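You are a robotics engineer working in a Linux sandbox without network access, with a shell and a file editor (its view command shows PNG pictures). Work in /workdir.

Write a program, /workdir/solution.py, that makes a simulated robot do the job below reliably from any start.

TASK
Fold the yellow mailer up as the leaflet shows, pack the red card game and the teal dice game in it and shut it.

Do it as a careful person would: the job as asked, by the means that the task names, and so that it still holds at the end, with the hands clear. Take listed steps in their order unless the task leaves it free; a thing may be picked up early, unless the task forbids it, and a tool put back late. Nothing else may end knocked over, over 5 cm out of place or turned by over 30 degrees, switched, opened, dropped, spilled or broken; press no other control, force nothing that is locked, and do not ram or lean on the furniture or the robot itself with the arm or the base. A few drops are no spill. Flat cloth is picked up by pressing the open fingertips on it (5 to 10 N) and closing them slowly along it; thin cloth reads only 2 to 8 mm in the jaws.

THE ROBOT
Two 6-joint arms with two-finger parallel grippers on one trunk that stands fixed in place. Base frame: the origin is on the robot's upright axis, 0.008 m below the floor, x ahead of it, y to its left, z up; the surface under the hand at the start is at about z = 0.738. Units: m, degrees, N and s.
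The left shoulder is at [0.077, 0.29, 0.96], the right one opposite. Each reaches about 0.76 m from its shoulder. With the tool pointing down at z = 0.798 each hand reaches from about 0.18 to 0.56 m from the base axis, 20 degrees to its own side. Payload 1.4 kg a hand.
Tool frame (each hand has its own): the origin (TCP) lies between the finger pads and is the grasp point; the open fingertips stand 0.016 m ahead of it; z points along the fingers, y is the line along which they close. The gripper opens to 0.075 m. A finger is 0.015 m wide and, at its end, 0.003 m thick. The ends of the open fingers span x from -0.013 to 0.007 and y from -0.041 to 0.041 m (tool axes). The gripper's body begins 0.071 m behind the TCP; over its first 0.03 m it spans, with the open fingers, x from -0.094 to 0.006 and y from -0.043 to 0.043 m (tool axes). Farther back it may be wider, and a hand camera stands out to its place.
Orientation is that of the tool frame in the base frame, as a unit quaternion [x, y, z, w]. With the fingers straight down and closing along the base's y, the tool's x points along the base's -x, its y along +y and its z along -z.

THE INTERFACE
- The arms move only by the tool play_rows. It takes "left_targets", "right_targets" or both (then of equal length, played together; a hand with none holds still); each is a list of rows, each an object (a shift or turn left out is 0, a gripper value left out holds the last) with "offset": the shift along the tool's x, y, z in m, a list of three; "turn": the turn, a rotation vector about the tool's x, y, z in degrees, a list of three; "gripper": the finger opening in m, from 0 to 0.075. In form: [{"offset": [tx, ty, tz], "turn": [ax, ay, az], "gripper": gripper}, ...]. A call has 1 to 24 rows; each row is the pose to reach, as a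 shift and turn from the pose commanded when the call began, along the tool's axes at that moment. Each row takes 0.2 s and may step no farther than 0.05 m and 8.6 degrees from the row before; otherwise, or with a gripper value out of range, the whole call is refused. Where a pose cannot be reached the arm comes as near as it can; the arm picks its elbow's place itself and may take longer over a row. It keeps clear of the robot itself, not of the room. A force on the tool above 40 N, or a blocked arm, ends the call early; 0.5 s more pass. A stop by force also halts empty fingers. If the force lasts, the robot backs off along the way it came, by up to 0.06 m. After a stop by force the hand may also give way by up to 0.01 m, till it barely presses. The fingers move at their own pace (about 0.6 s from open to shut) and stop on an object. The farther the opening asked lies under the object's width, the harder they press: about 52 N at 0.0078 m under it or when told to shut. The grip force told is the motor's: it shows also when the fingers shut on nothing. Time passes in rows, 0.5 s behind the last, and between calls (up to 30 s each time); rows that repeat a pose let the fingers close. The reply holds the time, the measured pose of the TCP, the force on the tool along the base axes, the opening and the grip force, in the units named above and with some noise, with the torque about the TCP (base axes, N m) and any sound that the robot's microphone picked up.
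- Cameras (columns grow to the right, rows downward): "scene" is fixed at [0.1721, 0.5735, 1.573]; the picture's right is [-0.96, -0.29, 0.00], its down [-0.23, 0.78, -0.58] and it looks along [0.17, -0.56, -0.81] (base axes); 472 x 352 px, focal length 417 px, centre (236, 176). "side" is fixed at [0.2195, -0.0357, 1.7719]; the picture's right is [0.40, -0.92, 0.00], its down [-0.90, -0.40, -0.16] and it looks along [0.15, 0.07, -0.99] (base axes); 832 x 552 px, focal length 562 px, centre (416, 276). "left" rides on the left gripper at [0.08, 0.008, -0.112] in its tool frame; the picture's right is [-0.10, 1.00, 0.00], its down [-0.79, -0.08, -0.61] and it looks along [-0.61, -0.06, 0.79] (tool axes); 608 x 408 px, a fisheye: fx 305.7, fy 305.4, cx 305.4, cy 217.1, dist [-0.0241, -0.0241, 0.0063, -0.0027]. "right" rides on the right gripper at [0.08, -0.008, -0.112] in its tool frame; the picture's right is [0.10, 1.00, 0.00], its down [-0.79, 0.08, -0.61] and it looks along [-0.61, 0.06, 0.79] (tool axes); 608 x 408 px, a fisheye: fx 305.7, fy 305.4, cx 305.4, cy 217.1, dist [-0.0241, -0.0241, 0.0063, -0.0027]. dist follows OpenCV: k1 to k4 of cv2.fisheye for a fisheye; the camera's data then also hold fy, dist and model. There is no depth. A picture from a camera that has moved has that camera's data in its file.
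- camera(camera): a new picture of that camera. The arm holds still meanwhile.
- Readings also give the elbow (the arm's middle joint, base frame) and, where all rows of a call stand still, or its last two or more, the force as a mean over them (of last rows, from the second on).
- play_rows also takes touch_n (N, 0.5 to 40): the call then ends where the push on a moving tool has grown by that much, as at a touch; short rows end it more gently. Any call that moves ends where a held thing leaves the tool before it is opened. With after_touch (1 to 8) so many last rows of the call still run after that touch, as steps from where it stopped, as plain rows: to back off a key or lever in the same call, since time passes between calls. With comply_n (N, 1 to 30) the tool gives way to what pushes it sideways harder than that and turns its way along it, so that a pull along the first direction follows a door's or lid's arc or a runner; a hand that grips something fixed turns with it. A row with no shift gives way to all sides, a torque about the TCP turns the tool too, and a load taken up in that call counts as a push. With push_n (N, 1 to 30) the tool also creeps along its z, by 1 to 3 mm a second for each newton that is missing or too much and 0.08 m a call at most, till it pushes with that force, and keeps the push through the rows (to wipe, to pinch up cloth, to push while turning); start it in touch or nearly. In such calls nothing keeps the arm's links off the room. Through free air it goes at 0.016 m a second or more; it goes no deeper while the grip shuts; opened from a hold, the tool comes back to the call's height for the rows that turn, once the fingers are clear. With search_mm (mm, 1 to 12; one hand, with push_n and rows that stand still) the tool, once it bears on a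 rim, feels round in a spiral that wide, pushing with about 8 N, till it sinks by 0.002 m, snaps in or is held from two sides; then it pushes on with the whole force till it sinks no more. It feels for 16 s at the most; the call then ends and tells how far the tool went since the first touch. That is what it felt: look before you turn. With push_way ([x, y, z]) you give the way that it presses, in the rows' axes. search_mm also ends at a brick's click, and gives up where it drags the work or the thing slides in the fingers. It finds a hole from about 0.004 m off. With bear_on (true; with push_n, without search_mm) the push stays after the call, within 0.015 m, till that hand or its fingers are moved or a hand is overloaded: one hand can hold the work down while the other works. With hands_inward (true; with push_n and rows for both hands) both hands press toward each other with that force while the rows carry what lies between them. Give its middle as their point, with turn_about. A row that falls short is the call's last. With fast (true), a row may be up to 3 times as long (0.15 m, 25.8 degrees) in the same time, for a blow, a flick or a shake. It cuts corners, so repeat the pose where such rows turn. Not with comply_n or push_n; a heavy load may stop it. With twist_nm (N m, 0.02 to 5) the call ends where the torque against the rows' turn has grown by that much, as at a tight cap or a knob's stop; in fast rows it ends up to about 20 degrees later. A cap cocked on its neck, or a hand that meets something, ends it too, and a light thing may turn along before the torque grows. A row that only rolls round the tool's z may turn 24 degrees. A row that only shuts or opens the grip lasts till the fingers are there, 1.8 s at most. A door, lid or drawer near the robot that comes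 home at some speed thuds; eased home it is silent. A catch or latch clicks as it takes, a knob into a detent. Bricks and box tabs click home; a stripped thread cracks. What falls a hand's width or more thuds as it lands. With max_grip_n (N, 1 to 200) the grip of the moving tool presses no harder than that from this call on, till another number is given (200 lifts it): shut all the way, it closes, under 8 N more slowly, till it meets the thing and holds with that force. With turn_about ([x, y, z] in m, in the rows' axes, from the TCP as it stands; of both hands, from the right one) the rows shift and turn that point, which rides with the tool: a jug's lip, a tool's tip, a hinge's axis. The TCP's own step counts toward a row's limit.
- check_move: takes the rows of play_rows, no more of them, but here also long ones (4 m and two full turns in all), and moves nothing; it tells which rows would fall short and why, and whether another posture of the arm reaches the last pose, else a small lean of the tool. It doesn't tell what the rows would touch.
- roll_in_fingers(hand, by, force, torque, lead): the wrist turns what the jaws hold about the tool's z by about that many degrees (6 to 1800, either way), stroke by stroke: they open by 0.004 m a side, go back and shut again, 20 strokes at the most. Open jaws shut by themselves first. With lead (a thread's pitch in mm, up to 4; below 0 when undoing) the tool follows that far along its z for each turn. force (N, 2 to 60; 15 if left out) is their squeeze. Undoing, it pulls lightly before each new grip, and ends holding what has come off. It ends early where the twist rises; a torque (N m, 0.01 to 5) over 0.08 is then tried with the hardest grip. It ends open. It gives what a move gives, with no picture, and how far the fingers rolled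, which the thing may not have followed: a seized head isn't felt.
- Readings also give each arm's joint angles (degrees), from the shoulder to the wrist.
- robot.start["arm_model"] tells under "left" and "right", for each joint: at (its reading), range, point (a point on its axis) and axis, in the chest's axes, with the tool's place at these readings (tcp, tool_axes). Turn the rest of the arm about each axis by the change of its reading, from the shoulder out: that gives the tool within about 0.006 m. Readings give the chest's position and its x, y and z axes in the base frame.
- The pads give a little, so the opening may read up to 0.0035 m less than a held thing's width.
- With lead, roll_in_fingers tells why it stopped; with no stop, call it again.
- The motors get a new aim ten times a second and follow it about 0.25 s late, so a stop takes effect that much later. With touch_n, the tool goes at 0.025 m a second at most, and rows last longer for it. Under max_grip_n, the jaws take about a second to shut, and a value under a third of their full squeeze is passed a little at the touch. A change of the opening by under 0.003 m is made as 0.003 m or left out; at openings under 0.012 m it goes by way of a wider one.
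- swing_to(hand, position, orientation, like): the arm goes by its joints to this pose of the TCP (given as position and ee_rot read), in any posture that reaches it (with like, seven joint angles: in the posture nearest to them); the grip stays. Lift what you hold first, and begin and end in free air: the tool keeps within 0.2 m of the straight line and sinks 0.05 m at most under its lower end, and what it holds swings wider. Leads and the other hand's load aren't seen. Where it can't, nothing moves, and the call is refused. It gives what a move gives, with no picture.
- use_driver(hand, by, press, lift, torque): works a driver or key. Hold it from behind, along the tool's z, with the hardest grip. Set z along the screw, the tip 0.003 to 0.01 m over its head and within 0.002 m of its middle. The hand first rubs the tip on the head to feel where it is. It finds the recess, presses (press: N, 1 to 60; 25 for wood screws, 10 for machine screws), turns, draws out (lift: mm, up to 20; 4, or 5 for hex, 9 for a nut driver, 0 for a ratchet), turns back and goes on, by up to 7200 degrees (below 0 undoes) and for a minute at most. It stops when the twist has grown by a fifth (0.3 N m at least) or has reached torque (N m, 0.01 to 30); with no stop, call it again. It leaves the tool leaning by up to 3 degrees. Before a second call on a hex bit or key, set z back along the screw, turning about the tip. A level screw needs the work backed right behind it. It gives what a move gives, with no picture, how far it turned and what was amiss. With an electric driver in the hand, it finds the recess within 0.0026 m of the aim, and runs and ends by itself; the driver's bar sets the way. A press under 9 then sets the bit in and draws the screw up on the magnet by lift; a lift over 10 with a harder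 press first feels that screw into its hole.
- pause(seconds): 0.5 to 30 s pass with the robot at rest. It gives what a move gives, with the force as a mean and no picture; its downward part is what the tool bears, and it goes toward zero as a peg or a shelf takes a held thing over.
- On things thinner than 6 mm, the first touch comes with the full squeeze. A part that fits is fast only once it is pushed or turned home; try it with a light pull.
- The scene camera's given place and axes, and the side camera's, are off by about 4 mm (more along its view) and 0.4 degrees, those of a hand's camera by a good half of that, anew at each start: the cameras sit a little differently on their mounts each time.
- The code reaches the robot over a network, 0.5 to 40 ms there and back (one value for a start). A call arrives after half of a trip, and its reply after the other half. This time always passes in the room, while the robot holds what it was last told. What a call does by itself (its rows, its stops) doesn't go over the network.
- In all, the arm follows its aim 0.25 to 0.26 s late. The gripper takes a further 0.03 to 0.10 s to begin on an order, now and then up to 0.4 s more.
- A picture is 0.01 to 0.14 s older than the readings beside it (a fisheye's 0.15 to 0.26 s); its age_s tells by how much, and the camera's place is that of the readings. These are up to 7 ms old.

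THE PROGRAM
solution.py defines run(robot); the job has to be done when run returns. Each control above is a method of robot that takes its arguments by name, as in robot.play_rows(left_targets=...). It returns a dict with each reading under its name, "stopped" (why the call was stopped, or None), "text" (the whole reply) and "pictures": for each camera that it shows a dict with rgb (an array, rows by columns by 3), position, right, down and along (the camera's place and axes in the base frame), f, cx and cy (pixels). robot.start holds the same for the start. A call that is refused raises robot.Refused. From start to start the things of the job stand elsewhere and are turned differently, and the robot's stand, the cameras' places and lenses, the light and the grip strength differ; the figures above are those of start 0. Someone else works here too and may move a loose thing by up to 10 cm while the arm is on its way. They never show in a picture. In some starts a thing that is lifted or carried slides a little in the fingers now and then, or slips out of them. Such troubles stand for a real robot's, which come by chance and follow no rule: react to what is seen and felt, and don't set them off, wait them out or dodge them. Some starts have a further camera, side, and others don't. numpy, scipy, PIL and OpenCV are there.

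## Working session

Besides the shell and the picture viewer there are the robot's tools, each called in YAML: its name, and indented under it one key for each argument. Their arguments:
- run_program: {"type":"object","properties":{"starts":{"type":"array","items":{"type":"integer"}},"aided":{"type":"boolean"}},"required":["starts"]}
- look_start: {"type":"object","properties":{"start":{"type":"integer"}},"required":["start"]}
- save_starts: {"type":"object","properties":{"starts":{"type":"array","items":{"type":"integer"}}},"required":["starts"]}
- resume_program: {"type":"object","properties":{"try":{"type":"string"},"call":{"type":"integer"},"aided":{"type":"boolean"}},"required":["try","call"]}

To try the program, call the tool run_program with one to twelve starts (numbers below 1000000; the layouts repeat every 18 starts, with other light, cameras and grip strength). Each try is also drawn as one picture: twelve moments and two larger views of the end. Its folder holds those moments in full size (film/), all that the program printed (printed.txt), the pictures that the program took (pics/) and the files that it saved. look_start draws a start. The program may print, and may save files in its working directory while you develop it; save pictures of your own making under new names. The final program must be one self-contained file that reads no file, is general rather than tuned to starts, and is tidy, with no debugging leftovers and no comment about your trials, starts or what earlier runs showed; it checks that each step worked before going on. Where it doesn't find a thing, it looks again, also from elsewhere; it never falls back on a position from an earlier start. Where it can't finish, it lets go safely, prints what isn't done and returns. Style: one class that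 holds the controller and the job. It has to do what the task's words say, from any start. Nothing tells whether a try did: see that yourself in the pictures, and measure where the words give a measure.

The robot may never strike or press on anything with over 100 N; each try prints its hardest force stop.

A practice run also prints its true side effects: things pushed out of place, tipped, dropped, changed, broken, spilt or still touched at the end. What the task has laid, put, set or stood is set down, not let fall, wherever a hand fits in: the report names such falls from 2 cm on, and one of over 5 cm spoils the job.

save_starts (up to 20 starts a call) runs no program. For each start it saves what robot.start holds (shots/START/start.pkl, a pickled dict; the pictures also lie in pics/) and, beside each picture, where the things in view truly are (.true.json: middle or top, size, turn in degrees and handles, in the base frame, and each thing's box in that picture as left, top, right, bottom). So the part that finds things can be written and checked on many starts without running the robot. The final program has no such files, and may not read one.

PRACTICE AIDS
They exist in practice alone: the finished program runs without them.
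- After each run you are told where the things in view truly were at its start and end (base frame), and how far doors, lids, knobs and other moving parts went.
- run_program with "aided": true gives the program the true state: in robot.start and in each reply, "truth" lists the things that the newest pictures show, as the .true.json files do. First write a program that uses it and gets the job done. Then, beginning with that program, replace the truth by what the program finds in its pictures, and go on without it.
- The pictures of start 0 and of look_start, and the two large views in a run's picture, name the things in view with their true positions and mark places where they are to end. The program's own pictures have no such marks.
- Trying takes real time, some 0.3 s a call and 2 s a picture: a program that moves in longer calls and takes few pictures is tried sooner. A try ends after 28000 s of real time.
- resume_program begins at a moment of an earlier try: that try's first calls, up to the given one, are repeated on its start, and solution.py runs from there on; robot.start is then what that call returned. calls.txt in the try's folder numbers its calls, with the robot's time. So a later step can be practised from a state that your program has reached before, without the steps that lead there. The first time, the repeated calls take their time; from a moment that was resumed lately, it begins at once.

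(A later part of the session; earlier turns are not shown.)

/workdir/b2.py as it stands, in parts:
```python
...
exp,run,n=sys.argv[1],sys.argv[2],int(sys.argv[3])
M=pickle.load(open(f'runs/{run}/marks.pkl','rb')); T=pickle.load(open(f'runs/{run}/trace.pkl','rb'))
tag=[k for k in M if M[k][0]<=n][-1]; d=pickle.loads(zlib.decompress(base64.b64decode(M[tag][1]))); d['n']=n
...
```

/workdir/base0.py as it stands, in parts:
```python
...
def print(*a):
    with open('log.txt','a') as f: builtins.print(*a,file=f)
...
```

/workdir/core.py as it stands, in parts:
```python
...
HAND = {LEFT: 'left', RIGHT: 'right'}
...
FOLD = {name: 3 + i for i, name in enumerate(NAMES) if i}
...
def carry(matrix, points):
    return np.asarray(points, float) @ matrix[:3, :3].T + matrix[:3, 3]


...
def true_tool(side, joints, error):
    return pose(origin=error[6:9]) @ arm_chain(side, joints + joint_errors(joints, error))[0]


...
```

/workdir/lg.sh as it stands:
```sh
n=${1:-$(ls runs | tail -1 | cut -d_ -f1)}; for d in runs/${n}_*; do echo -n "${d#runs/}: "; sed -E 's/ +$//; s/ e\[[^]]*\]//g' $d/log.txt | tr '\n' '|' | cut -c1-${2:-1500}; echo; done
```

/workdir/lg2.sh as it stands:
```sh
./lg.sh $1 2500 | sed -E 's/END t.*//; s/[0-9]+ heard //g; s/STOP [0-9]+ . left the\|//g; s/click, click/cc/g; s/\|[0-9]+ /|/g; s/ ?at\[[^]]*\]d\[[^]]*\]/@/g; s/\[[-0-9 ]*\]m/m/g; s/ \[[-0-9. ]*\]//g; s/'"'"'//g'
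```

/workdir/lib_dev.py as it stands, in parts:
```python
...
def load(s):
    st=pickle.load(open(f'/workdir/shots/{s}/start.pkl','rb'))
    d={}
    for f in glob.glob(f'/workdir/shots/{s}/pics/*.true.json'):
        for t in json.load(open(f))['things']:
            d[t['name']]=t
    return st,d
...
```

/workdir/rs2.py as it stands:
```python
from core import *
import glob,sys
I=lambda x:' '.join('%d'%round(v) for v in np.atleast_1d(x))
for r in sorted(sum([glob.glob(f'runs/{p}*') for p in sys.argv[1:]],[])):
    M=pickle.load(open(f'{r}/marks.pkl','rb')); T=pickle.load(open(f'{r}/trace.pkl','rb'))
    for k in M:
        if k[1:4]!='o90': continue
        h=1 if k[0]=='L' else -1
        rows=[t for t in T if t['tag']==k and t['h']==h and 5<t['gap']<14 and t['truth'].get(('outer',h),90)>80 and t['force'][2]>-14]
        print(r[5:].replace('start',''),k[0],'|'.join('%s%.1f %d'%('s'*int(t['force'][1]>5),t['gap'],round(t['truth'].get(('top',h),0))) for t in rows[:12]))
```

run_program:
  starts: [19,20,22,24,47,48,32,53]
  aided: true

```text
start 19: the program ran to its end; ended at 1059 s after 666 calls; force stops 1, the hardest at 40 N; side effects: none; picture: runs/100_start19/film.png
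truly, at the start (base frame, m): yellow mailer middle [0.399, 0.04, 0.738], turned -83.0 degrees; red card game middle [0.463, 0.343, 0.748], turned -125.0 degrees; yellow mailer inside top [0.403, 0.04, 0.74], turned -83.0 degrees; teal dice game middle [0.468, -0.292, 0.749], turned -99.0 degrees; yellow mailer right front ear middle [0.321, -0.089, 0.738], turned to -0.0 degrees (shut 90.0, open 0.0); yellow mailer right outer wall middle [0.413, -0.083, 0.738], turned to 0.0 degrees (shut 90.0, open 0.0); yellow mailer right wall top middle [0.417, -0.115, 0.738], turned to 0.0 degrees (shut 90.0, open 0.0); yellow mailer right inner wall middle [0.421, -0.147, 0.738], turned to 0.0 degrees (shut 90.0, open 0.0); yellow mailer left front ear middle [0.293, 0.146, 0.738], turned to -0.0 degrees (shut 90.0, open 0.0); yellow mailer front wall middle [0.306, 0.029, 0.738], turned to 0.0 degrees (shut 90.0, open 0.0); yellow mailer left outer wall middle [0.384, 0.162, 0.738], turned to 0.0 degrees (shut 90.0, open 0.0); yellow mailer left wall top middle [0.38, 0.194, 0.738], turned to 0.0 degrees (shut 90.0, open 0.0); yellow mailer left inner wall middle [0.376, 0.226, 0.738], turned to 0.0 degrees (shut 90.0, open 0.0); yellow mailer right back ear middle [0.504, -0.067, 0.738], turned to 0.0 degrees (shut 90.0, open 0.0); yellow mailer left back ear middle [0.476, 0.168, 0.738], turned to 0.0 degrees (shut 90.0, open 0.0); yellow mailer back wall middle [0.492, 0.051, 0.738], turned to -0.0 degrees (shut 90.0, open 0.0)
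truly, at the end (base frame, m): yellow mailer middle [0.377, 0.0, 0.738], turned -88.0 degrees; red card game middle [0.38, 0.035, 0.751], turned -178.0 degrees; yellow mailer inside top [0.381, 0.0, 0.74], turned -88.0 degrees; teal dice game middle [0.383, -0.033, 0.752], turned -178.0 degrees; yellow mailer right wall top middle [0.379, -0.09, 0.798], turned to 81.4 degrees (shut 90.0, open 0.0); yellow mailer left wall top middle [0.374, 0.09, 0.798], turned to 82.3 degrees (shut 90.0, open 0.0); yellow mailer left front ear middle [0.339, 0.089, 0.767], turned to 89.6 degrees (shut 90.0, open 0.0); yellow mailer right lid wing middle [0.379, -0.081, 0.773], turned to 91.7 degrees (shut 90.0, open 0.0); yellow mailer right outer wall middle [0.38, -0.093, 0.768], turned to 89.6 degrees (shut 90.0, open 0.0); yellow mailer left lid wing middle [0.374, 0.081, 0.773], turned to 93.7 degrees (shut 90.0, open 0.0); yellow mailer right inner wall middle [0.379, -0.086, 0.769], turned to 97.8 degrees (shut 90.0, open 0.0); yellow mailer left outer wall middle [0.374, 0.094, 0.768], turned to 89.6 degrees (shut 90.0, open 0.0); yellow mailer left inner wall middle [0.375, 0.087, 0.769], turned to 97.0 degrees (shut 90.0, open 0.0); yellow mailer right front ear middle [0.344, -0.091, 0.767], turned to 89.6 degrees (shut 90.0, open 0.0); yellow mailer right back ear middle [0.414, -0.089, 0.766], turned to 89.6 degrees (shut 90.0, open 0.0); yellow mailer lid middle [0.377, 0.0, 0.795], turned to 91.1 degrees (shut 90.0, open 0.0)
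truly, parts that move: yellow mailer right front ear turns from 90 (shut) to 0 (open) degrees: -0 at the start, -29.6 to 167.3 on the way, 89.6 at the end; yellow mailer right outer wall turns from 90 (shut) to 0 (open) degrees: 0 at the start, -1.8 to 90.5 on the way, 89.6 at the end; yellow mailer right wall top turns from 90 (shut) to 0 (open) degrees: 0 at the start, -1.6 to 98.8 on the way, 81.4 at the end; yellow mailer right inner wall turns from 90 (shut) to 0 (open) degrees: 0 at the start, 0 to 110.1 on the way, 97.8 at the end; yellow mailer left front ear turns from 90 (shut) to 0 (open) degrees: -0 at the start, -29.6 to 169 on the way, 89.6 at the end; yellow mailer front wall turns from 90 (shut) to 0 (open) degrees: 0 at the start, 0 to 147.3 on the way, 89.3 at the end; yellow mailer left outer wall turns from 90 (shut) to 0 (open) degrees: 0 at the start, -0.1 to 90.5 on the way, 89.6 at the end; yellow mailer left wall top turns from 90 (shut) to 0 (open) degrees: 0 at the start, -0.1 to 99.3 on the way, 82.3 at the end

start 20: the program ran to its end; ended at 919 s after 615 calls; force stops 1, the hardest at 40 N; side effects: none; picture: runs/100_start20/film.png
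truly, at the start (base frame, m): yellow mailer middle [0.448, 0.007, 0.728], turned -97.0 degrees; red card game middle [0.501, 0.255, 0.737], turned -3.0 degrees; yellow mailer inside top [0.452, 0.006, 0.729], turned -97.0 degrees; teal dice game middle [0.508, -0.324, 0.738], turned -93.0 degrees; yellow mailer left front ear middle [0.369, 0.135, 0.728], turned to -0.0 degrees (shut 90.0, open 0.0); yellow mailer front wall middle [0.355, 0.017, 0.728], turned to 0.0 degrees (shut 90.0, open 0.0); yellow mailer left outer wall middle [0.462, 0.129, 0.728], turned to 0.0 degrees (shut 90.0, open 0.0); yellow mailer left wall top middle [0.465, 0.162, 0.728], turned to 0.0 degrees (shut 90.0, open 0.0); yellow mailer left inner wall middle [0.469, 0.194, 0.728], turned to 0.0 degrees (shut 90.0, open 0.0); yellow mailer right front ear middle [0.343, -0.101, 0.728], turned to -0.0 degrees (shut 90.0, open 0.0); yellow mailer left back ear middle [0.553, 0.114, 0.728], turned to 0.0 degrees (shut 90.0, open 0.0); yellow mailer back wall middle [0.541, -0.004, 0.728], turned to -0.0 degrees (shut 90.0, open 0.0); yellow mailer right outer wall middle [0.434, -0.115, 0.728], turned to 0.0 degrees (shut 90.0, open 0.0); yellow mailer right wall top middle [0.43, -0.148, 0.728], turned to 0.0 degrees (shut 90.0, open 0.0); yellow mailer right inner wall middle [0.426, -0.18, 0.728], turned to 0.0 degrees (shut 90.0, open 0.0); yellow mailer right back ear middle [0.526, -0.121, 0.728], turned to 0.0 degrees (shut 90.0, open 0.0)
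truly, at the end (base frame, m): yellow mailer middle [0.409, -0.024, 0.728], turned -92.0 degrees; red card game middle [0.5, 0.251, 0.737], turned -3.0 degrees; yellow mailer inside top [0.413, -0.024, 0.729], turned -92.0 degrees; teal dice game middle [0.508, -0.324, 0.738], turned -93.0 degrees; yellow mailer right lid wing middle [0.5, -0.131, 0.844], turned to 9.0 degrees (shut 90.0, open 0.0); yellow mailer right wall top middle [0.406, -0.114, 0.787], turned to 91.1 degrees (shut 90.0, open 0.0); yellow mailer left wall top middle [0.412, 0.066, 0.787], turned to 82.1 degrees (shut 90.0, open 0.0); yellow mailer right outer wall middle [0.406, -0.117, 0.757], turned to 89.5 degrees (shut 90.0, open 0.0); yellow mailer right inner wall middle [0.406, -0.11, 0.758], turned to 88.2 degrees (shut 90.0, open 0.0); yellow mailer tuck flap middle [0.551, -0.029, 0.916], turned to 0.1 degrees (shut 90.0, open 0.0); yellow mailer right back ear middle [0.442, -0.115, 0.756], turned to 89.6 degrees (shut 90.0, open 0.0); yellow mailer lid middle [0.506, -0.027, 0.84], turned to -30.1 degrees (shut 90.0, open 0.0); yellow mailer right front ear middle [0.371, -0.113, 0.756], turned to 89.6 degrees (shut 90.0, open 0.0); yellow mailer left front ear middle [0.377, 0.067, 0.756], turned to 89.6 degrees (shut 90.0, open 0.0); yellow mailer left lid wing middle [0.51, 0.077, 0.842], turned to 0.0 degrees (shut 90.0, open 0.0); yellow mailer left outer wall middle [0.412, 0.07, 0.757], turned to 89.6 degrees (shut 90.0, open 0.0)
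truly, parts that move: yellow mailer left front ear turns from 90 (shut) to 0 (open) degrees: -0 at the start, -38.9 to 165.3 on the way, 89.6 at the end; yellow mailer front wall turns from 90 (shut) to 0 (open) degrees: 0 at the start, 0 to 149.5 on the way, 89.5 at the end; yellow mailer left outer wall turns from 90 (shut) to 0 (open) degrees: 0 at the start, -1.8 to 90.5 on the way, 89.6 at the end; yellow mailer left wall top turns from 90 (shut) to 0 (open) degrees: 0 at the start, -1.2 to 99.4 on the way, 82.1 at the end; yellow mailer left inner wall turns from 90 (shut) to 0 (open) degrees: 0 at the start, 0 to 106.9 on the way, 97.1 at the end; yellow mailer right front ear turns from 90 (shut) to 0 (open) degrees: -0 at the start, -38.9 to 170.1 on the way, 89.6 at the end; yellow mailer left back ear turns from 90 (shut) to 0 (open) degrees: 0 at the start, -78.4 to 170.4 on the way, 89.6 at the end; yellow mailer back wall turns from 90 (shut) to 0 (open) degrees: -0 at the start, -0 to 135.3 on the way, 89.4 at the end

start 22: the program ran to its end; ended at 1093 s after 695 calls; force stops 0; side effects: none; picture: runs/100_start22/film.png
truly, at the start (base frame, m): yellow mailer middle [0.307, 0.066, 0.738], turned -93.0 degrees; red card game middle [0.342, 0.428, 0.748], turned -91.0 degrees; yellow mailer inside top [0.311, 0.066, 0.74], turned -93.0 degrees; teal dice game middle [0.405, -0.222, 0.749], turned 178.0 degrees; yellow mailer left inner wall middle [0.318, 0.254, 0.738], turned to 0.0 degrees (shut 90.0, open 0.0); yellow mailer left wall top middle [0.316, 0.221, 0.738], turned to 0.0 degrees (shut 90.0, open 0.0); yellow mailer right outer wall middle [0.3, -0.057, 0.738], turned to 0.0 degrees (shut 90.0,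 open 0.0); yellow mailer left outer wall middle [0.314, 0.189, 0.738], turned to 0.0 degrees (shut 90.0, open 0.0); yellow mailer right wall top middle [0.298, -0.09, 0.738], turned to 0.0 degrees (shut 90.0, open 0.0); yellow mailer right front ear middle [0.208, -0.047, 0.738], turned to -0.0 degrees (shut 90.0, open 0.0); yellow mailer right inner wall middle [0.296, -0.122, 0.738], turned to 0.0 degrees (shut 90.0, open 0.0); yellow mailer left back ear middle [0.406, 0.179, 0.738], turned to 0.0 degrees (shut 90.0, open 0.0); yellow mailer left front ear middle [0.222, 0.189, 0.738], turned to -0.0 degrees (shut 90.0, open 0.0); yellow mailer right back ear middle [0.392, -0.058, 0.738], turned to 0.0 degrees (shut 90.0, open 0.0); yellow mailer front wall middle [0.214, 0.071, 0.738], turned to 0.0 degrees (shut 90.0, open 0.0); yellow mailer back wall middle [0.401, 0.06, 0.738], turned to -0.0 degrees (shut 90.0, open 0.0)
truly, at the end (base frame, m): yellow mailer middle [0.366, 0.014, 0.738], turned -85.0 degrees; red card game middle [0.37, 0.046, 0.751], turned -176.0 degrees; teal dice game middle [0.376, -0.019, 0.752], turned -175.0 degrees; yellow mailer right wall top middle [0.373, -0.076, 0.797], turned to 86.1 degrees (shut 90.0, open 0.0); yellow mailer left wall top middle [0.359, 0.104, 0.798], turned to 82.2 degrees (shut 90.0, open 0.0); yellow mailer left front ear middle [0.323, 0.101, 0.767], turned to 89.6 degrees (shut 90.0, open 0.0); yellow mailer right lid wing middle [0.373, -0.068, 0.773], turned to 89.0 degrees (shut 90.0, open 0.0); yellow mailer right outer wall middle [0.373, -0.079, 0.768], turned to 89.5 degrees (shut 90.0, open 0.0); yellow mailer left lid wing middle [0.36, 0.096, 0.773], turned to 91.5 degrees (shut 90.0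, open 0.0); yellow mailer right inner wall middle [0.373, -0.072, 0.769], turned to 93.2 degrees (shut 90.0, open 0.0); yellow mailer left outer wall middle [0.359, 0.108, 0.768], turned to 89.6 degrees (shut 90.0, open 0.0); yellow mailer right front ear middle [0.338, -0.078, 0.767], turned to 89.6 degrees (shut 90.0, open 0.0); yellow mailer left inner wall middle [0.359, 0.1, 0.769], turned to 97.1 degrees (shut 90.0, open 0.0); yellow mailer lid middle [0.367, 0.014, 0.795], turned to 91.3 degrees (shut 90.0, open 0.0); yellow mailer left back ear middle [0.394, 0.107, 0.766], turned to 89.6 degrees (shut 90.0, open 0.0); yellow mailer front wall middle [0.302, 0.009, 0.767], turned to 89.3 degrees (shut 90.0, open 0.0)
truly, parts that move: yellow mailer left inner wall turns from 90 (shut) to 0 (open) degrees: 0 at the start, -0.1 to 108 on the way, 97.1 at the end; yellow mailer left wall top turns from 90 (shut) to 0 (open) degrees: 0 at the start, -1 to 99.4 on the way, 82.2 at the end; yellow mailer right outer wall turns from 90 (shut) to 0 (open) degrees: 0 at the start, -1.7 to 90.6 on the way, 89.5 at the end; yellow mailer left outer wall turns from 90 (shut) to 0 (open) degrees: 0 at the start, -0.1 to 90.5 on the way, 89.6 at the end; yellow mailer right wall top turns from 90 (shut) to 0 (open) degrees: 0 at the start, -1 to 98.4 on the way, 86.1 at the end; yellow mailer right front ear turns from 90 (shut) to 0 (open) degrees: -0 at the start, -27.9 to 163.8 on the way, 89.6 at the end; yellow mailer right inner wall turns from 90 (shut) to 0 (open) degrees: 0 at the start, 0 to 97.8 on the way, 93.2 at the end; yellow mailer left back ear turns from 90 (shut) to 0 (open) degrees: 0 at the start, -78.8 to 170 on the way, 89.6 at the end

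start 24: the program ran to its end; ended at 1064 s after 668 calls; force stops 2, the hardest at 40 N; side effects: none; picture: runs/100_start24/film.png
truly, at the start (base frame, m): yellow mailer middle [0.453, -0.159, 0.734], turned -103.0 degrees; red card game middle [0.563, 0.219, 0.744], turned -160.0 degrees; yellow mailer inside top [0.456, -0.16, 0.736], turned -103.0 degrees; teal dice game middle [0.493, -0.415, 0.745], turned -110.0 degrees; yellow mailer right inner wall middle [0.411, -0.343, 0.734], turned to 0.0 degrees (shut 90.0, open 0.0); yellow mailer right front ear middle [0.337, -0.255, 0.734], turned to -0.0 degrees (shut 90.0, open 0.0); yellow mailer right wall top middle [0.419, -0.311, 0.734], turned to 0.0 degrees (shut 90.0, open 0.0); yellow mailer right outer wall middle [0.426, -0.279, 0.734], turned to 0.0 degrees (shut 90.0, open 0.0); yellow mailer right back ear middle [0.517, -0.295, 0.734], turned to 0.0 degrees (shut 90.0, open 0.0)
truly, at the end (base frame, m): yellow mailer middle [0.388, -0.005, 0.734], turned -88.0 degrees; red card game middle [0.393, 0.028, 0.747], turned -178.0 degrees; yellow mailer inside top [0.392, -0.005, 0.736], turned -88.0 degrees; teal dice game middle [0.398, -0.035, 0.748], turned -177.0 degrees; yellow mailer right wall top middle [0.391, -0.095, 0.794], turned to 82.8 degrees (shut 90.0, open 0.0); yellow mailer left wall top middle [0.385, 0.085, 0.794], turned to 83.8 degrees (shut 90.0, open 0.0); yellow mailer right lid wing middle [0.39, -0.086, 0.769], turned to 92.2 degrees (shut 90.0, open 0.0); yellow mailer right outer wall middle [0.391, -0.098, 0.764], turned to 89.6 degrees (shut 90.0, open 0.0); yellow mailer right inner wall middle [0.391, -0.091, 0.765], turned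 to 96.4 degrees (shut 90.0, open 0.0); yellow mailer left front ear middle [0.35, 0.084, 0.763], turned to 89.6 degrees (shut 90.0, open 0.0); yellow mailer right front ear middle [0.355, -0.096, 0.763], turned to 89.6 degrees (shut 90.0, open 0.0); yellow mailer right back ear middle [0.426, -0.094, 0.762], turned to 89.6 degrees (shut 90.0, open 0.0); yellow mailer left lid wing middle [0.385, 0.077, 0.769], turned to 89.7 degrees (shut 90.0, open 0.0); yellow mailer left outer wall middle [0.385, 0.089, 0.764], turned to 89.6 degrees (shut 90.0, open 0.0); yellow mailer left inner wall middle [0.385, 0.082, 0.765], turned to 95.5 degrees (shut 90.0, open 0.0); yellow mailer lid middle [0.389, -0.005, 0.791], turned to 91.0 degrees (shut 90.0, open 0.0)
truly, parts that move: yellow mailer right inner wall turns from 90 (shut) to 0 (open) degrees: 0 at the start, -0.1 to 98 on the way, 96.4 at the end; yellow mailer right front ear turns from 90 (shut) to 0 (open) degrees: -0 at the start, -69.4 to 168 on the way, 89.6 at the end; yellow mailer right wall top turns from 90 (shut) to 0 (open) degrees: 0 at the start, -1.1 to 99.2 on the way, 82.8 at the end; yellow mailer right outer wall turns from 90 (shut) to 0 (open) degrees: 0 at the start, -0.1 to 90.5 on the way, 89.6 at the end; yellow mailer right back ear turns from 90 (shut) to 0 (open) degrees: 0 at the start, -77.4 to 171.6 on the way, 89.6 at the end; yellow mailer left inner wall turns from 90 (shut) to 0 (open) degrees: 0 at the start, 0 to 109.9 on the way, 95.5 at the end; yellow mailer left front ear turns from 90 (shut) to 0 (open) degrees: -0 at the start, -69.4 to 169.5 on the way, 89.6 at the end; yellow mailer left wall top turns from 90 (shut) to 0 (open) degrees: 0 at the start, -1.9 to 97.5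 on the way, 83.8 at the end

start 47: the program ran to its end; ended at 1003 s after 636 calls; force stops 0; side effects: none; picture: runs/100_start47/film.png
truly, at the start (base frame, m): yellow mailer middle [0.329, 0.039, 0.732], turned -86.0 degrees; red card game middle [0.442, 0.376, 0.742], turned -137.0 degrees; yellow mailer inside top [0.333, 0.04, 0.734], turned -86.0 degrees; teal dice game middle [0.388, -0.253, 0.743], turned -73.0 degrees; yellow mailer right outer wall middle [0.337, -0.083, 0.732], turned to 0.0 degrees (shut 90.0, open 0.0); yellow mailer right wall top middle [0.34, -0.116, 0.732], turned to 0.0 degrees (shut 90.0, open 0.0); yellow mailer right inner wall middle [0.342, -0.148, 0.732], turned to 0.0 degrees (shut 90.0, open 0.0); yellow mailer right front ear middle [0.245, -0.085, 0.732], turned to -0.0 degrees (shut 90.0, open 0.0); yellow mailer right back ear middle [0.429, -0.073, 0.732], turned to 0.0 degrees (shut 90.0, open 0.0); yellow mailer front wall middle [0.236, 0.033, 0.732], turned to 0.0 degrees (shut 90.0, open 0.0); yellow mailer back wall middle [0.423, 0.046, 0.732], turned to -0.0 degrees (shut 90.0, open 0.0); yellow mailer left outer wall middle [0.321, 0.162, 0.732], turned to 0.0 degrees (shut 90.0, open 0.0); yellow mailer left wall top middle [0.319, 0.195, 0.732], turned to 0.0 degrees (shut 90.0, open 0.0); yellow mailer left front ear middle [0.229, 0.151, 0.732], turned to -0.0 degrees (shut 90.0, open 0.0); yellow mailer right lid wing middle [0.523, -0.052, 0.732], turned to 0.0 degrees (shut 90.0, open 0.0); yellow mailer left inner wall middle [0.316, 0.227, 0.732], turned to 0.0 degrees (shut 90.0, open 0.0)
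truly, at the end (base frame, m): yellow mailer middle [0.375, 0.008, 0.732], turned -86.0 degrees; red card game middle [0.378, 0.038, 0.745], turned -176.0 degrees; yellow mailer inside top [0.379, 0.009, 0.734], turned -86.0 degrees; teal dice game middle [0.381, -0.025, 0.746], turned 5.0 degrees; yellow mailer right wall top middle [0.381, -0.082, 0.792], turned to 81.6 degrees (shut 90.0, open 0.0); yellow mailer left wall top middle [0.368, 0.098, 0.792], turned to 83.8 degrees (shut 90.0, open 0.0); yellow mailer left front ear middle [0.333, 0.096, 0.761], turned to 89.6 degrees (shut 90.0, open 0.0); yellow mailer left lid wing middle [0.369, 0.09, 0.767], turned to 89.5 degrees (shut 90.0, open 0.0); yellow mailer right lid wing middle [0.381, -0.073, 0.767], turned to 90.6 degrees (shut 90.0, open 0.0); yellow mailer right outer wall middle [0.382, -0.085, 0.762], turned to 89.6 degrees (shut 90.0, open 0.0); yellow mailer right inner wall middle [0.381, -0.078, 0.763], turned to 97.7 degrees (shut 90.0, open 0.0); yellow mailer left outer wall middle [0.368, 0.102, 0.762], turned to 89.6 degrees (shut 90.0, open 0.0); yellow mailer left inner wall middle [0.369, 0.094, 0.763], turned to 95.5 degrees (shut 90.0, open 0.0); yellow mailer right back ear middle [0.416, -0.079, 0.76], turned to 89.6 degrees (shut 90.0, open 0.0); yellow mailer lid middle [0.376, 0.008, 0.789], turned to 91.4 degrees (shut 90.0, open 0.0); yellow mailer left back ear middle [0.403, 0.101, 0.76], turned to 89.6 degrees (shut 90.0, open 0.0)
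truly, parts that move: yellow mailer right outer wall turns from 90 (shut) to 0 (open) degrees: 0 at the start, -0.2 to 90.7 on the way, 89.6 at the end; yellow mailer right wall top turns from 90 (shut) to 0 (open) degrees: 0 at the start, -0.3 to 98.3 on the way, 81.6 at the end; yellow mailer right inner wall turns from 90 (shut) to 0 (open) degrees: 0 at the start, 0 to 112.3 on the way, 97.7 at the end; yellow mailer right front ear turns from 90 (shut) to 0 (open) degrees: -0 at the start, -34.8 to 164.7 on the way, 89.6 at the end; yellow mailer right back ear turns from 90 (shut) to 0 (open) degrees: 0 at the start, -78.8 to 166.2 on the way, 89.6 at the end; yellow mailer front wall turns from 90 (shut) to 0 (open) degrees: 0 at the start, 0 to 148.5 on the way, 89.3 at the end; yellow mailer back wall turns from 90 (shut) to 0 (open) degrees: -0 at the start, -0 to 138.9 on the way, 90.7 at the end; yellow mailer left outer wall turns from 90 (shut) to 0 (open) degrees: 0 at the start, -0.1 to 90.5 on the way, 89.6 at the end

start 48: the program ran to its end; ended at 1140 s after 742 calls; force stops 0; side effects: none; picture: runs/100_start48/film.png
truly, at the start (base frame, m): yellow mailer middle [0.468, -0.151, 0.723], turned -98.0 degrees; red card game middle [0.521, 0.215, 0.732], turned 42.0 degrees; yellow mailer inside top [0.472, -0.152, 0.724], turned -98.0 degrees; teal dice game middle [0.527, -0.385, 0.733], turned -106.0 degrees; yellow mailer right inner wall middle [0.442, -0.338, 0.723], turned to 0.0 degrees (shut 90.0, open 0.0); yellow mailer right wall top middle [0.446, -0.306, 0.723], turned to 0.0 degrees (shut 90.0, open 0.0); yellow mailer right front ear middle [0.36, -0.256, 0.723], turned to -0.0 degrees (shut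 90.0, open 0.0); yellow mailer right outer wall middle [0.451, -0.273, 0.723], turned to 0.0 degrees (shut 90.0, open 0.0); yellow mailer right back ear middle [0.543, -0.281, 0.723], turned to 0.0 degrees (shut 90.0, open 0.0); yellow mailer front wall middle [0.375, -0.138, 0.723], turned to 0.0 degrees (shut 90.0, open 0.0); yellow mailer back wall middle [0.56, -0.164, 0.723], turned to -0.0 degrees (shut 90.0, open 0.0); yellow mailer right lid wing middle [0.639, -0.28, 0.723], turned to 0.0 degrees (shut 90.0, open 0.0); yellow mailer lid middle [0.651, -0.177, 0.723], turned to 0.0 degrees (shut 90.0, open 0.0); yellow mailer left front ear middle [0.393, -0.021, 0.723], turned to -0.0 degrees (shut 90.0, open 0.0); yellow mailer left outer wall middle [0.485, -0.029, 0.723], turned to 0.0 degrees (shut 90.0, open 0.0); yellow mailer left back ear middle [0.575, -0.046, 0.723], turned to 0.0 degrees (shut 90.0, open 0.0)
truly, at the end (base frame, m): yellow mailer middle [0.406, -0.006, 0.723], turned -87.0 degrees; red card game middle [0.415, 0.024, 0.735], turned 1.0 degrees; yellow mailer inside top [0.41, -0.006, 0.724], turned -87.0 degrees; teal dice game middle [0.414, -0.04, 0.736], turned -176.0 degrees; yellow mailer right wall top middle [0.411, -0.096, 0.782], turned to 81.3 degrees (shut 90.0, open 0.0); yellow mailer left wall top middle [0.401, 0.084, 0.782], turned to 82.3 degrees (shut 90.0, open 0.0); yellow mailer right lid wing middle [0.41, -0.088, 0.758], turned to 90.9 degrees (shut 90.0, open 0.0); yellow mailer right outer wall middle [0.411, -0.1, 0.753], turned to 89.6 degrees (shut 90.0, open 0.0); yellow mailer right inner wall middle [0.411, -0.093, 0.754], turned to 97.9 degrees (shut 90.0, open 0.0); yellow mailer left front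 ear middle [0.365, 0.081, 0.751], turned to 89.6 degrees (shut 90.0, open 0.0); yellow mailer right front ear middle [0.375, -0.098, 0.751], turned to 89.6 degrees (shut 90.0, open 0.0); yellow mailer right back ear middle [0.446, -0.094, 0.751], turned to 89.6 degrees (shut 90.0, open 0.0); yellow mailer left lid wing middle [0.401, 0.074, 0.758], turned to 93.9 degrees (shut 90.0, open 0.0); yellow mailer left outer wall middle [0.4, 0.087, 0.753], turned to 89.6 degrees (shut 90.0, open 0.0); yellow mailer left inner wall middle [0.401, 0.08, 0.754], turned to 96.9 degrees (shut 90.0, open 0.0); yellow mailer lid middle [0.406, -0.006, 0.78], turned to 91.2 degrees (shut 90.0, open 0.0)
truly, parts that move: yellow mailer right inner wall turns from 90 (shut) to 0 (open) degrees: 0 at the start, -0.2 to 109.9 on the way, 97.9 at the end; yellow mailer right wall top turns from 90 (shut) to 0 (open) degrees: 0 at the start, -1.1 to 99.1 on the way, 81.3 at the end; yellow mailer right front ear turns from 90 (shut) to 0 (open) degrees: -0 at the start, -68.9 to 171.9 on the way, 89.6 at the end; yellow mailer right outer wall turns from 90 (shut) to 0 (open) degrees: 0 at the start, 0 to 90.5 on the way, 89.6 at the end; yellow mailer right back ear turns from 90 (shut) to 0 (open) degrees: 0 at the start, -78.6 to 172 on the way, 89.6 at the end; yellow mailer front wall turns from 90 (shut) to 0 (open) degrees: 0 at the start, 0 to 158 on the way, 89.3 at the end; yellow mailer back wall turns from 90 (shut) to 0 (open) degrees: -0 at the start, -0 to 155.2 on the way, 90.9 at the end; yellow mailer right lid wing turns from 90 (shut) to 0 (open) degrees: 0 at the start, 0 to 169.5 on the way, 90.9 at the end

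start 32: the program ran to its end; ended at 1011 s after 625 calls; force stops 1, the hardest at 40 N; side effects: none; picture: runs/100_start32/film.png
truly, at the start (base frame, m): yellow mailer middle [0.279, 0.001, 0.731], turned -110.0 degrees; red card game middle [0.318, 0.365, 0.741], turned -106.0 degrees; yellow mailer inside top [0.282, 0.0, 0.733], turned -110.0 degrees; teal dice game middle [0.339, -0.331, 0.742], turned -112.0 degrees; yellow mailer right back ear middle [0.326, -0.141, 0.731], turned to 0.0 degrees (shut 90.0, open 0.0); yellow mailer left wall top middle [0.331, 0.148, 0.731], turned to 0.0 degrees (shut 90.0, open 0.0); yellow mailer left outer wall middle [0.32, 0.117, 0.731], turned to 0.0 degrees (shut 90.0, open 0.0); yellow mailer right outer wall middle [0.237, -0.115, 0.731], turned to 0.0 degrees (shut 90.0, open 0.0); yellow mailer left inner wall middle [0.342, 0.179, 0.731], turned to 0.0 degrees (shut 90.0, open 0.0); yellow mailer back wall middle [0.367, -0.03, 0.731], turned to -0.0 degrees (shut 90.0, open 0.0); yellow mailer left front ear middle [0.232, 0.144, 0.731], turned to -0.0 degrees (shut 90.0, open 0.0); yellow mailer right wall top middle [0.226, -0.146, 0.731], turned to 0.0 degrees (shut 90.0, open 0.0); yellow mailer right lid wing middle [0.42, -0.159, 0.731], turned to 0.0 degrees (shut 90.0, open 0.0); yellow mailer right inner wall middle [0.215, -0.176, 0.731], turned to 0.0 degrees (shut 90.0, open 0.0); yellow mailer lid middle [0.453, -0.061, 0.731], turned to -0.0 degrees (shut 90.0, open 0.0); yellow mailer left back ear middle [0.405, 0.082, 0.731], turned to 0.0 degrees (shut 90.0, open 0.0)
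truly, at the end (base frame, m): yellow mailer middle [0.373, 0.004, 0.731], turned -92.0 degrees; red card game middle [0.377, 0.036, 0.744], turned 177.0 degrees; yellow mailer inside top [0.377, 0.004, 0.733], turned -92.0 degrees; yellow mailer right wall top middle [0.37, -0.086, 0.79], turned to 85.8 degrees (shut 90.0, open 0.0); yellow mailer left wall top middle [0.377, 0.094, 0.791], turned to 81.2 degrees (shut 90.0, open 0.0); yellow mailer left front ear middle [0.341, 0.096, 0.76], turned to 89.6 degrees (shut 90.0, open 0.0); yellow mailer right lid wing middle [0.37, -0.078, 0.766], turned to 89.4 degrees (shut 90.0, open 0.0); yellow mailer right outer wall middle [0.369, -0.089, 0.761], turned to 89.5 degrees (shut 90.0, open 0.0); yellow mailer left lid wing middle [0.377, 0.086, 0.766], turned to 89.5 degrees (shut 90.0, open 0.0); yellow mailer right inner wall middle [0.37, -0.082, 0.762], turned to 93.4 degrees (shut 90.0, open 0.0); yellow mailer left inner wall middle [0.377, 0.09, 0.762], turned to 98.0 degrees (shut 90.0, open 0.0); yellow mailer left outer wall middle [0.377, 0.098, 0.761], turned to 89.6 degrees (shut 90.0, open 0.0); yellow mailer right back ear middle [0.405, -0.087, 0.759], turned to 89.6 degrees (shut 90.0, open 0.0); yellow mailer right front ear middle [0.334, -0.085, 0.76], turned to 89.6 degrees (shut 90.0, open 0.0); yellow mailer lid middle [0.374, 0.004, 0.788], turned to 91.5 degrees (shut 90.0, open 0.0); yellow mailer left back ear middle [0.412, 0.093, 0.759], turned to 89.6 degrees (shut 90.0, open 0.0)
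truly, parts that move: yellow mailer right back ear turns from 90 (shut) to 0 (open) degrees: 0 at the start, -78.1 to 167.9 on the way, 89.6 at the end; yellow mailer left wall top turns from 90 (shut) to 0 (open) degrees: 0 at the start, -1.4 to 99.3 on the way, 81.2 at the end; yellow mailer left outer wall turns from 90 (shut) to 0 (open) degrees: 0 at the start, -0.2 to 90.5 on the way, 89.6 at the end; yellow mailer right outer wall turns from 90 (shut) to 0 (open) degrees: 0 at the start, -0.6 to 90.5 on the way, 89.5 at the end; yellow mailer left inner wall turns from 90 (shut) to 0 (open) degrees: 0 at the start, -0.3 to 108.8 on the way, 98 at the end; yellow mailer back wall turns from 90 (shut) to 0 (open) degrees: -0 at the start, -0 to 162.5 on the way, 90.6 at the end; yellow mailer left front ear turns from 90 (shut) to 0 (open) degrees: -0 at the start, -40.2 to 166.5 on the way, 89.6 at the end; yellow mailer right wall top turns from 90 (shut) to 0 (open) degrees: 0 at the start, -0.9 to 99.3 on the way, 85.8 at the end

start 53: the program ran to its end; ended at 948 s after 617 calls; force stops 1, the hardest at 40 N; side effects: none; picture: runs/100_start53/film.png
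truly, at the start (base frame, m): yellow mailer middle [0.345, -0.143, 0.74], turned -96.0 degrees; red card game middle [0.391, 0.204, 0.749], turned -30.0 degrees; yellow mailer inside top [0.349, -0.143, 0.741], turned -96.0 degrees; teal dice game middle [0.336, -0.41, 0.75], turned -85.0 degrees; yellow mailer left front ear middle [0.265, -0.015, 0.74], turned to -0.0 degrees (shut 90.0, open 0.0); yellow mailer left wall top middle [0.361, 0.012, 0.74], turned to 0.0 degrees (shut 90.0, open 0.0); yellow mailer left outer wall middle [0.357, -0.02, 0.74], turned to 0.0 degrees (shut 90.0, open 0.0); yellow mailer left inner wall middle [0.364, 0.045, 0.74], turned to 0.0 degrees (shut 90.0, open 0.0); yellow mailer right wall top middle [0.329, -0.298, 0.74], turned to 0.0 degrees (shut 90.0, open 0.0); yellow mailer right outer wall middle [0.333, -0.265, 0.74], turned to 0.0 degrees (shut 90.0, open 0.0); yellow mailer right inner wall middle [0.326, -0.33, 0.74], turned to 0.0 degrees (shut 90.0, open 0.0); yellow mailer front wall middle [0.252, -0.133, 0.74], turned to 0.0 degrees (shut 90.0, open 0.0); yellow mailer right front ear middle [0.241, -0.251, 0.74], turned to -0.0 degrees (shut 90.0, open 0.0); yellow mailer right back ear middle [0.425, -0.27, 0.74], turned to 0.0 degrees (shut 90.0, open 0.0); yellow mailer left back ear middle [0.449, -0.034, 0.74], turned to 0.0 degrees (shut 90.0, open 0.0); yellow mailer back wall middle [0.438, -0.152, 0.74], turned to -0.0 degrees (shut 90.0, open 0.0)
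truly, at the end (base frame, m): yellow mailer middle [0.39, -0.013, 0.74], turned -89.0 degrees; red card game middle [0.376, 0.246, 0.749], turned -11.0 degrees; yellow mailer inside top [0.394, -0.013, 0.741], turned -89.0 degrees; teal dice game middle [0.336, -0.41, 0.75], turned -85.0 degrees; yellow mailer right lid wing middle [0.487, -0.115, 0.856], turned to 9.8 degrees (shut 90.0, open 0.0); yellow mailer right wall top middle [0.392, -0.103, 0.799], turned to 89.4 degrees (shut 90.0, open 0.0); yellow mailer left wall top middle [0.389, 0.077, 0.799], turned to 81.9 degrees (shut 90.0, open 0.0); yellow mailer left lid wing middle [0.487, 0.092, 0.854], turned to 0.0 degrees (shut 90.0, open 0.0); yellow mailer left front ear middle [0.354, 0.077, 0.768], turned to 89.6 degrees (shut 90.0, open 0.0); yellow mailer right outer wall middle [0.392, -0.107, 0.77], turned to 89.5 degrees (shut 90.0, open 0.0); yellow mailer right inner wall middle [0.392, -0.099, 0.77], turned to 89.9 degrees (shut 90.0, open 0.0); yellow mailer right front ear middle [0.356, -0.104, 0.768], turned to 89.6 degrees (shut 90.0, open 0.0); yellow mailer left outer wall middle [0.389, 0.08, 0.77], turned to 89.6 degrees (shut 90.0, open 0.0); yellow mailer right back ear middle [0.427, -0.103, 0.768], turned to 89.6 degrees (shut 90.0, open 0.0); yellow mailer left inner wall middle [0.389, 0.073, 0.771], turned to 97.4 degrees (shut 90.0, open 0.0); yellow mailer tuck flap middle [0.533, -0.011, 0.928], turned to 0.1 degrees (shut 90.0, open 0.0)
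truly, parts that move: yellow mailer left front ear turns from 90 (shut) to 0 (open) degrees: -0 at the start, -69.1 to 164.9 on the way, 89.6 at the end; yellow mailer left wall top turns from 90 (shut) to 0 (open) degrees: 0 at the start, -1.5 to 98.5 on the way, 81.9 at the end; yellow mailer left outer wall turns from 90 (shut) to 0 (open) degrees: 0 at the start, -0.4 to 90.6 on the way, 89.6 at the end; yellow mailer left inner wall turns from 90 (shut) to 0 (open) degrees: 0 at the start, 0 to 108.5 on the way, 97.4 at the end; yellow mailer right wall top turns from 90 (shut) to 0 (open) degrees: 0 at the start, -2.7 to 99.5 on the way, 89.4 at the end; yellow mailer right outer wall turns from 90 (shut) to 0 (open) degrees: 0 at the start, -0.6 to 90.5 on the way, 89.5 at the end; yellow mailer right inner wall turns from 90 (shut) to 0 (open) degrees: 0 at the start, 0 to 104.5 on the way, 89.9 at the end; yellow mailer front wall turns from 90 (shut) to 0 (open) degrees: 0 at the start, 0 to 158.1 on the way, 89.5 at the end
```

```bash
cd /workdir; ./lg2.sh 100 | cut -c1-900; python rs2.py 100
```

```text
100_start19: fit 1.1 14 4|@|Lw=8|Lw=22|back=34 Lw=28|@|front=12|@|front=87 Lfe=-19/-14!|back=86|Li=23|Ri=24/17!|Rbe=86|Rfe=85|cc|Ro=90|Lbe=89|Lfe=87|STOP 472 r force|cc|Lo=90@|@|@|{red} m0.7 m1.3|@|{red, teal} m1.1 m1.5|Lw=94|Rw=90@|tuck=62|lid=86/91!|

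100_start20: fit 1.4 14 4|@|@|@|Rw=16|back=35|front=16@|@|front=87|back=88|Li=17|Ri=19@|Lbe=88|Lfe=87|cc|Lo=90|Rbe=87|Rfe=88|STOP 469 l force|cc|Ro=90 Rt=82/87! Ri=98/92!|Ro=90 Rt=82/92! Ri=98/87!|Ro=90 Rt=82/91! Ri=98/88!|EXC SystemError(halt Ro90) [experiment:1618, raise_sides:1467, lock_wall:1475, insist:1585, insist:1419, attempt:585, act:1580]|

100_start22: fit 1.2 14 4|@|Lw=15|back=36|@|front=18|front=85 Lfe=-1/-13!|@|back=89|Li=17|Ri=22|@|Rbe=85|Rfe=88|cc|Ro=90|@|Lbe=89|Lfe=86|cc|Lo=90|  FAIL red 503 a game is not in the fingers [pack]|@|set() m0.9 m1.0|@|{red} m0.9 m1.2|@|{red, teal} m1.3 m2.1|Lw=91 tuck=3/9!|Rw=87|tuck=62|lid=86/91!|

100_start24: fit 0.9 13 3|@|@|Rw=15|back=35|@|front=15|front=92 Lfe=-2/-38! Rfe=-38|back=88|Li=15|Ri=19|STOP 260 r force|Lbe=88@|Lfe=85|STOP 342 r force|cc|Lo=90|@|@|Rbe=88|Rfe=85|cc|Ro=90|@|{red} m1.0 m1.7|@|{red, teal} m1.4 m1.8|Lw=89 tuck=1/8!|Rw=91@|tuck=62 ag0.75x2|lid=86 tuck=106|

100_start32: fit 1.1 14 2|@|Rw=16|back=32 Rw=28|@|@|front=18|front=87|@|back=88 Lw=-1|Li=22|Ri=20|Lbe=87|Lfe=88|STOP 350 r force|cc|Lo=90|Rbe=87|Rfe=91|cc|Ro=90|@|{red} m0.7 m1.0|@|{teal, red} m1.6 m1.2|Lw=91@|Rw=87|tuck=62|lid=90|

100_start47: fit 1.0 14 3|@|Lw=17|back=36|@|front=17@|front=87 Lfe=-2/-16!|back=88|Li=16|Ri=28/21!|Rbe=84|Rfe=84|cc|Ro=90|@|Lbe=88|Lfe=89|cc|Lo=90|@|{red} m0.7 m1.0|@|{teal, red} m1.1 m2.6|Lw=90|Rw=89@|tuck=62|lid=86/91!|

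100_start48: fit 1.1 13 4|@|@|@|Rw=17|back=33 Rw=30|@|front=18|front=93 Lfe=-2/-37! Rfe=-38|back=89|Li=17|Ri=22|Lbe=87|Lfe=85|cc|Lo=90|@|@|@|Rbe=90|Rfe=92|cc|Ro=90|@|{red} m3.2 m2.9|  FAIL teal 583 a game is not in the fingers [pack]|@|{red} m3.2 m2.2|@|{teal, red} m3.3 m1.4|Lw=93|Rw=89@|tuck=62|lid=92|

100_start53: fit 1.1 14 3|@|Rw=17|back=35|@|front=11|front=93 Lfe=-2/-37! Rfe=-37|back=88|Li=17|Ri=22/17!|Lbe=88|Lfe=83|cc|Lo=90|@|@|Rbe=90|Rfe=87|STOP 474 l force|cc|Ro=90|Ro=90 Rt=82/89! Ri=98/91!|Ro=90 Rt=82/89! Ri=98/90!|EXC SystemError(halt Ro90) [experiment:1618, raise_sides:1467, lock_wall:1475, insist:1585, insist:1419, attempt:585, act:1580]|

100_19 R s12.0 71|11.6 70|10.3 70|10.8 70|10.4 70|10.1 69|10.4 69|9.7 70|9.1 70|9.5 81|9.3 81
100_19 L 8.7 74|8.7 74|10.1 81|s10.8 82|9.7 82
100_20 L s13.5 73|12.5 70|8.8 73|13.0 80|s10.4 82|9.9 82
100_20 R s10.9 84|s10.9 84|9.4 84|9.4 85|9.6 85|9.4 85|9.6 85|9.6 86|9.6 86|8.8 87|8.8 87|8.8 87
100_20 R 9.1 95|9.9 93|s10.7 94|9.9 93|9.1 93|9.1 93|9.1 93|9.1 93|9.1 93|9.1 93|9.4 93|9.4 93
100_20 R 8.8 94|9.9 93|s10.4 94|9.9 93|9.4 93|9.6 93|9.4 93|9.4 92|9.6 93|9.6 93|8.8 92|8.8 92
100_20 R 
100_22 R s9.5 86|s9.5 86|9.3 86
100_22 L 8.7 72|10.1 80|s10.3 82|9.9 82
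100_24 L 8.6 70|8.6 70|9.9 69|s10.4 69|10.2 69|8.6 78|8.6 78|8.6 78|9.1 79|9.4 80|9.3 80
100_24 R s10.2 83|s10.2 83|9.6 83
100_32 L 8.6 71|8.6 71|9.6 77|s9.9 81|9.6 81
100_32 R 8.6 72|9.6 79|s10.2 81|9.6 81
100_47 R 13.3 71|12.9 71|8.9 69|8.9 68|s8.5 68|8.5 68|12.6 70|8.5 69|10.4 69|s10.7 69|10.4 69|9.2 70
100_47 L 8.9 72|10.4 80|s9.6 84|9.6 84
100_48 L 8.8 72|9.5 80|s9.9 82|9.5 82
100_48 R 8.8 70|9.9 79|s10.5 81|9.9 81
100_53 L 8.6 72|9.5 80|s9.8 82|9.4 82
100_53 R s9.6 83|s9.6 83|9.5 83|8.9 84|8.9 84|8.9 84|8.9 84|8.9 84|8.9 84|8.9 84|8.9 84|8.9 84
100_53 R 9.0 86|8.9 86|s10.2 87|9.5 87|9.4 87|9.4 88|9.2 88|9.4 88|9.5 88|9.5 88|8.8 89|8.8 89
100_53 R 9.1 89|10.2 89|s10.8 89|9.5 89|9.4 89|9.5 89|9.4 89|9.4 89|9.5 90|9.4 90|8.8 90|8.8 90
100_53 R 
```

```bash
cd /workdir && grep -n "heard" runs/100_start20/log.txt runs/100_start53/log.txt; sed -n 469,471p runs/100_start20/calls.txt; grep -n "self.robot\.[a-z]" src/p*.py; python - <<'E'
import pickle,numpy as np,glob
for r in sorted(glob.glob('runs/100_*')+glob.glob('runs/094_*')+glob.glob('runs/091_*')):
    T=pickle.load(open(r+'/trace.pkl','rb')); last={}; o=[]
    for t in T:
        for k in('red','teal'):
            if k in t['truth']:
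                v=t['truth'][k]
                if k in last and t['tag'].rstrip("'") not in('red','teal') and abs(v[1])>150 and np.abs(v-last[k])[:4].max()>2: o.append(f"{t['tag']}:{t['n']} {k}{(v-last[k])[[0,1,3]].round()}")
                last[k]=v
    if o: print(r,o[:8])
E
python tr.py 100_start24 254 264 0 | cut -c1-130
```

```text
runs/100_start20/log.txt:16:364 heard click, click
runs/100_start20/log.txt:22:470 heard click, click
runs/100_start53/log.txt:13:328 heard click, click
runs/100_start53/log.txt:20:475 heard click, click
469 695.2 s play_rows
470 696.4 s swing_to
471 697.1 s swing_to
src/p2_ctl.py:73:        self.reading = self.robot.swing_to(hand=HAND[side], position=(tool[:3, 3] / 1000).tolist(),
src/p2_ctl.py:124:            self.reading = self.robot.play_rows(**targets, **options)
src/p2_ctl.py:145:        self.reading = self.robot.pause(seconds=seconds)
src/p3_vis.py:12:        lens = self.robot.camera(camera=HAND[side])['pictures'][HAND[side]]
runs/094_start51 ['room464:474 red[ -3.  22. 344.]']
runs/100_start20 ['Lbe87:274 red[-1. -4.  0.]']
runs/100_start22 ['room360:370 teal[-1. -4.  0.]']
runs/100_start47 ['room344:353 teal[-1. -5.  0.]']
runs/100_start53 ['room336:348 red[-15.  42.  19.]']
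Lbe87 [401.  -73.4 734.3  -8.2]
254 l 20 108 15 39 21 90 e -6 -6 -3 F -1 -2 0 g0 M=408 -71 734 -8 0
255 l 18 91 18 39 22 90 e -1 0 -1 F 0 -1 0 g0 Lbe=96
256 l 24 74 22 42 23 90 e 3 -1 3 F 0 -1 0 g0 Lbe=118
257 l 33 61 20 44 23 90 e 2 1 2 F 1 0 0 g0 Lbe=139
258 l 44 51 18 45 22 90 e 1 2 1 F 1 0 0 g0 Lbe=160 lid=-28
259 l 52 49 18 45 22 90 e 1 3 1 F 1 0 0 g0 Lbe=169
263 l 21 111 15 38 22 90 e -4 0 -4 F 0 0 0 g0 Lbe=87 M=417 -86 734 -11 0
263 r 18 21 5 38 19 90 e -7 1 -3 F 0 0 -20 g0
263 l 21 111 15 38 22 90 e -4 0 -4 F 0 0 0 g0
264 l 23 171 71 38 22 90 e -1 -1 -3 F 0 0 0 g0
```

```bash
cd /workdir && python tr.py 100_start53 338 350 0 1 | cut -c1-130; python tr.py 094_start51 470 476 0 1 | cut -c1-130; sed -n 1,24p src/p3_vis.py
```

```text
room336 [391.2 -91.9 739.1  -6.9]
343 l -16 112 64 72 8 0 e -1 1 3 F 0 0 0 g20 M=396 -98 740 -8 0
344 l -17 112 60 72 8 0 e -2 1 -2 F 0 0 0 g20
345 l -12 110 63 72 8 1 e 3 -1 2 F 0 0 0 g20
346 l -14 112 62 72 8 0 e 1 0 0 F 0 0 0 g20
347 l -17 90 54 72 8 -1 e -2 -1 0 F 0 0 -9 g21 front=88
348 l -54 188 16 64 16 -9 e -9 10 -39 F -1 3 -9 g20 back=88 M=405 -34 740 -7 0 red=376 246 749 -11 0
349 l -49 189 17 64 16 -7 e -4 10 -37 F 0 2 -9 g20 M=407 -21 740 -8 0
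350 l -47 187 18 64 17 -6 e -2 9 -36 F 1 1 -9 g20
room464 [369.5 -69.  722.   -7.9]
470 l -16 112 60 72 8 0 e -1 1 -2 F 0 0 0 g20 M=374 -60 723 -7 0
471 l -18 112 60 72 8 -1 e -3 1 -1 F 0 0 0 g20
472 l -13 110 62 72 8 0 e 2 -1 1 F 0 0 0 g20
473 l -15 89 54 72 8 0 e 0 -2 0 F 0 0 -9 g20 front=90
474 l -49 162 22 65 17 -9 e -8 9 -32 F -1 3 -9 g20 back=88 M=379 -22 723 -7 0 red=451 238 732 172 0
475 l -45 163 21 64 17 -8 e -4 9 -34 F 0 2 -9 g20 M=384 -9 723 -6 0
476 l -44 161 21 64 17 -8 e -3 8 -33 F 0 1 -9 g20
    # ---- Seeing the mailer

    def snap(self, *sides):
        """Pictures from these hands, once the arms have rested for longer than a picture is old."""
        self.wait(0.5)
        for side in sides:
            self.learn_lag(side, 0.25)
        return [self.shoot(side) for side in sides]

    def shoot(self, side):
        """A picture from a hand camera, with its corrected pose, its yellow parts and the robot masked out."""
        lens = self.robot.camera(camera=HAND[side])['pictures'][HAND[side]]
        given = pose(np.c_[lens['right'], lens['down'], lens['along']], 1000 * np.asarray(lens['position']))
        given[:3, :3] = Rotation.from_matrix(given[:3, :3]).as_matrix()
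        mount = np.linalg.inv(self.read_tool(side)) @ given
        view = {'lens': lens, 'mount': mount, 'joints': self.read_joints(side),
                'pose': self.tool(side) @ nudged(mount, self.error[side][11:])}
        red, green, blue = cv2.split(cv2.GaussianBlur(lens['rgb'].astype(np.float32), (0, 0), 0.8) + 4)
        view['red'] = (red - green) / np.sqrt(red) * (green - blue < 0.22 * (red - blue)) * (blue < 0.9 * red)
        view['teal'] = (green - red) / np.sqrt(green) * (np.abs(blue - green) < 0.8 * (green - red))
        slope = np.max([np.hypot(*np.gradient(np.sqrt(channel))) for channel in (red, green, blue)], 0)
        areas = cv2.connectedComponents((slope < 0.2).astype(np.uint8), connectivity=4)[1]
        for colour in GAMES:  # where glare bleaches a colour, that still counts up to the next edge
            mean = np.bincount(areas.ravel(), view[colour].ravel()) / np.bincount(areas.ravel())
```

```bash
cd /workdir; python - <<'E'
from core import *
import glob
for r in sorted(glob.glob('runs/100_*')+glob.glob('runs/094_*')+glob.glob('runs/091_*')):
    T=pickle.load(open(r+'/trace.pkl','rb')); M=pickle.load(open(r+'/marks.pkl','rb')); o=[]
    for k in M:
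        if not k.startswith('room'): continue
        d=pickle.loads(zlib.decompress(base64.b64decode(M[k][1]))); up=[h for h in HAND if d['state'][FOLD['outer',h]]>80]
        R=[t for t in T if t['tag']==k and t['h'] in up and t['force'][2]<-8]
        if R:
            m=[t['truth']['M'] for t in R if 'M' in t['truth']]
            o.append(f"{len(up)}rim low%.0f %s->%s"%(min(carry(true_tool(t['h'],t['q'],d['error'][t['h']]),[0,0,16])[2]-d['state'][2] for t in R),m[0][[0,1,3]].round().astype(int),m[-1][[0,1,3]].round().astype(int)))
    if o: print(r[5:],re.sub(' +',' ',' | '.join(o)))
E
```

```text
091_start39 2rim low50 [401 -3 -1]->[380 0 0]
091_start41 1rim low20 [391 -33 -3]->[388 -3 -3]
091_start45 1rim low20 [394 30 3]->[395 7 3]
094_start36 1rim low22 [377 24 2]->[367 5 3]
094_start51 1rim low20 [374 -60 -7]->[378 3 -4]
100_start19 2rim low30 [401 2 0]->[387 1 2]
100_start22 1rim low21 [371 54 5]->[370 16 5]
100_start24 1rim low14 [418 -84 -12]->[393 1 1]
100_start47 1rim low21 [390 42 3]->[384 7 4]
100_start48 1rim low14 [426 -72 -6]->[409 -2 3]
100_start53 1rim low16 [396 -98 -8]->[387 -10 0]
```

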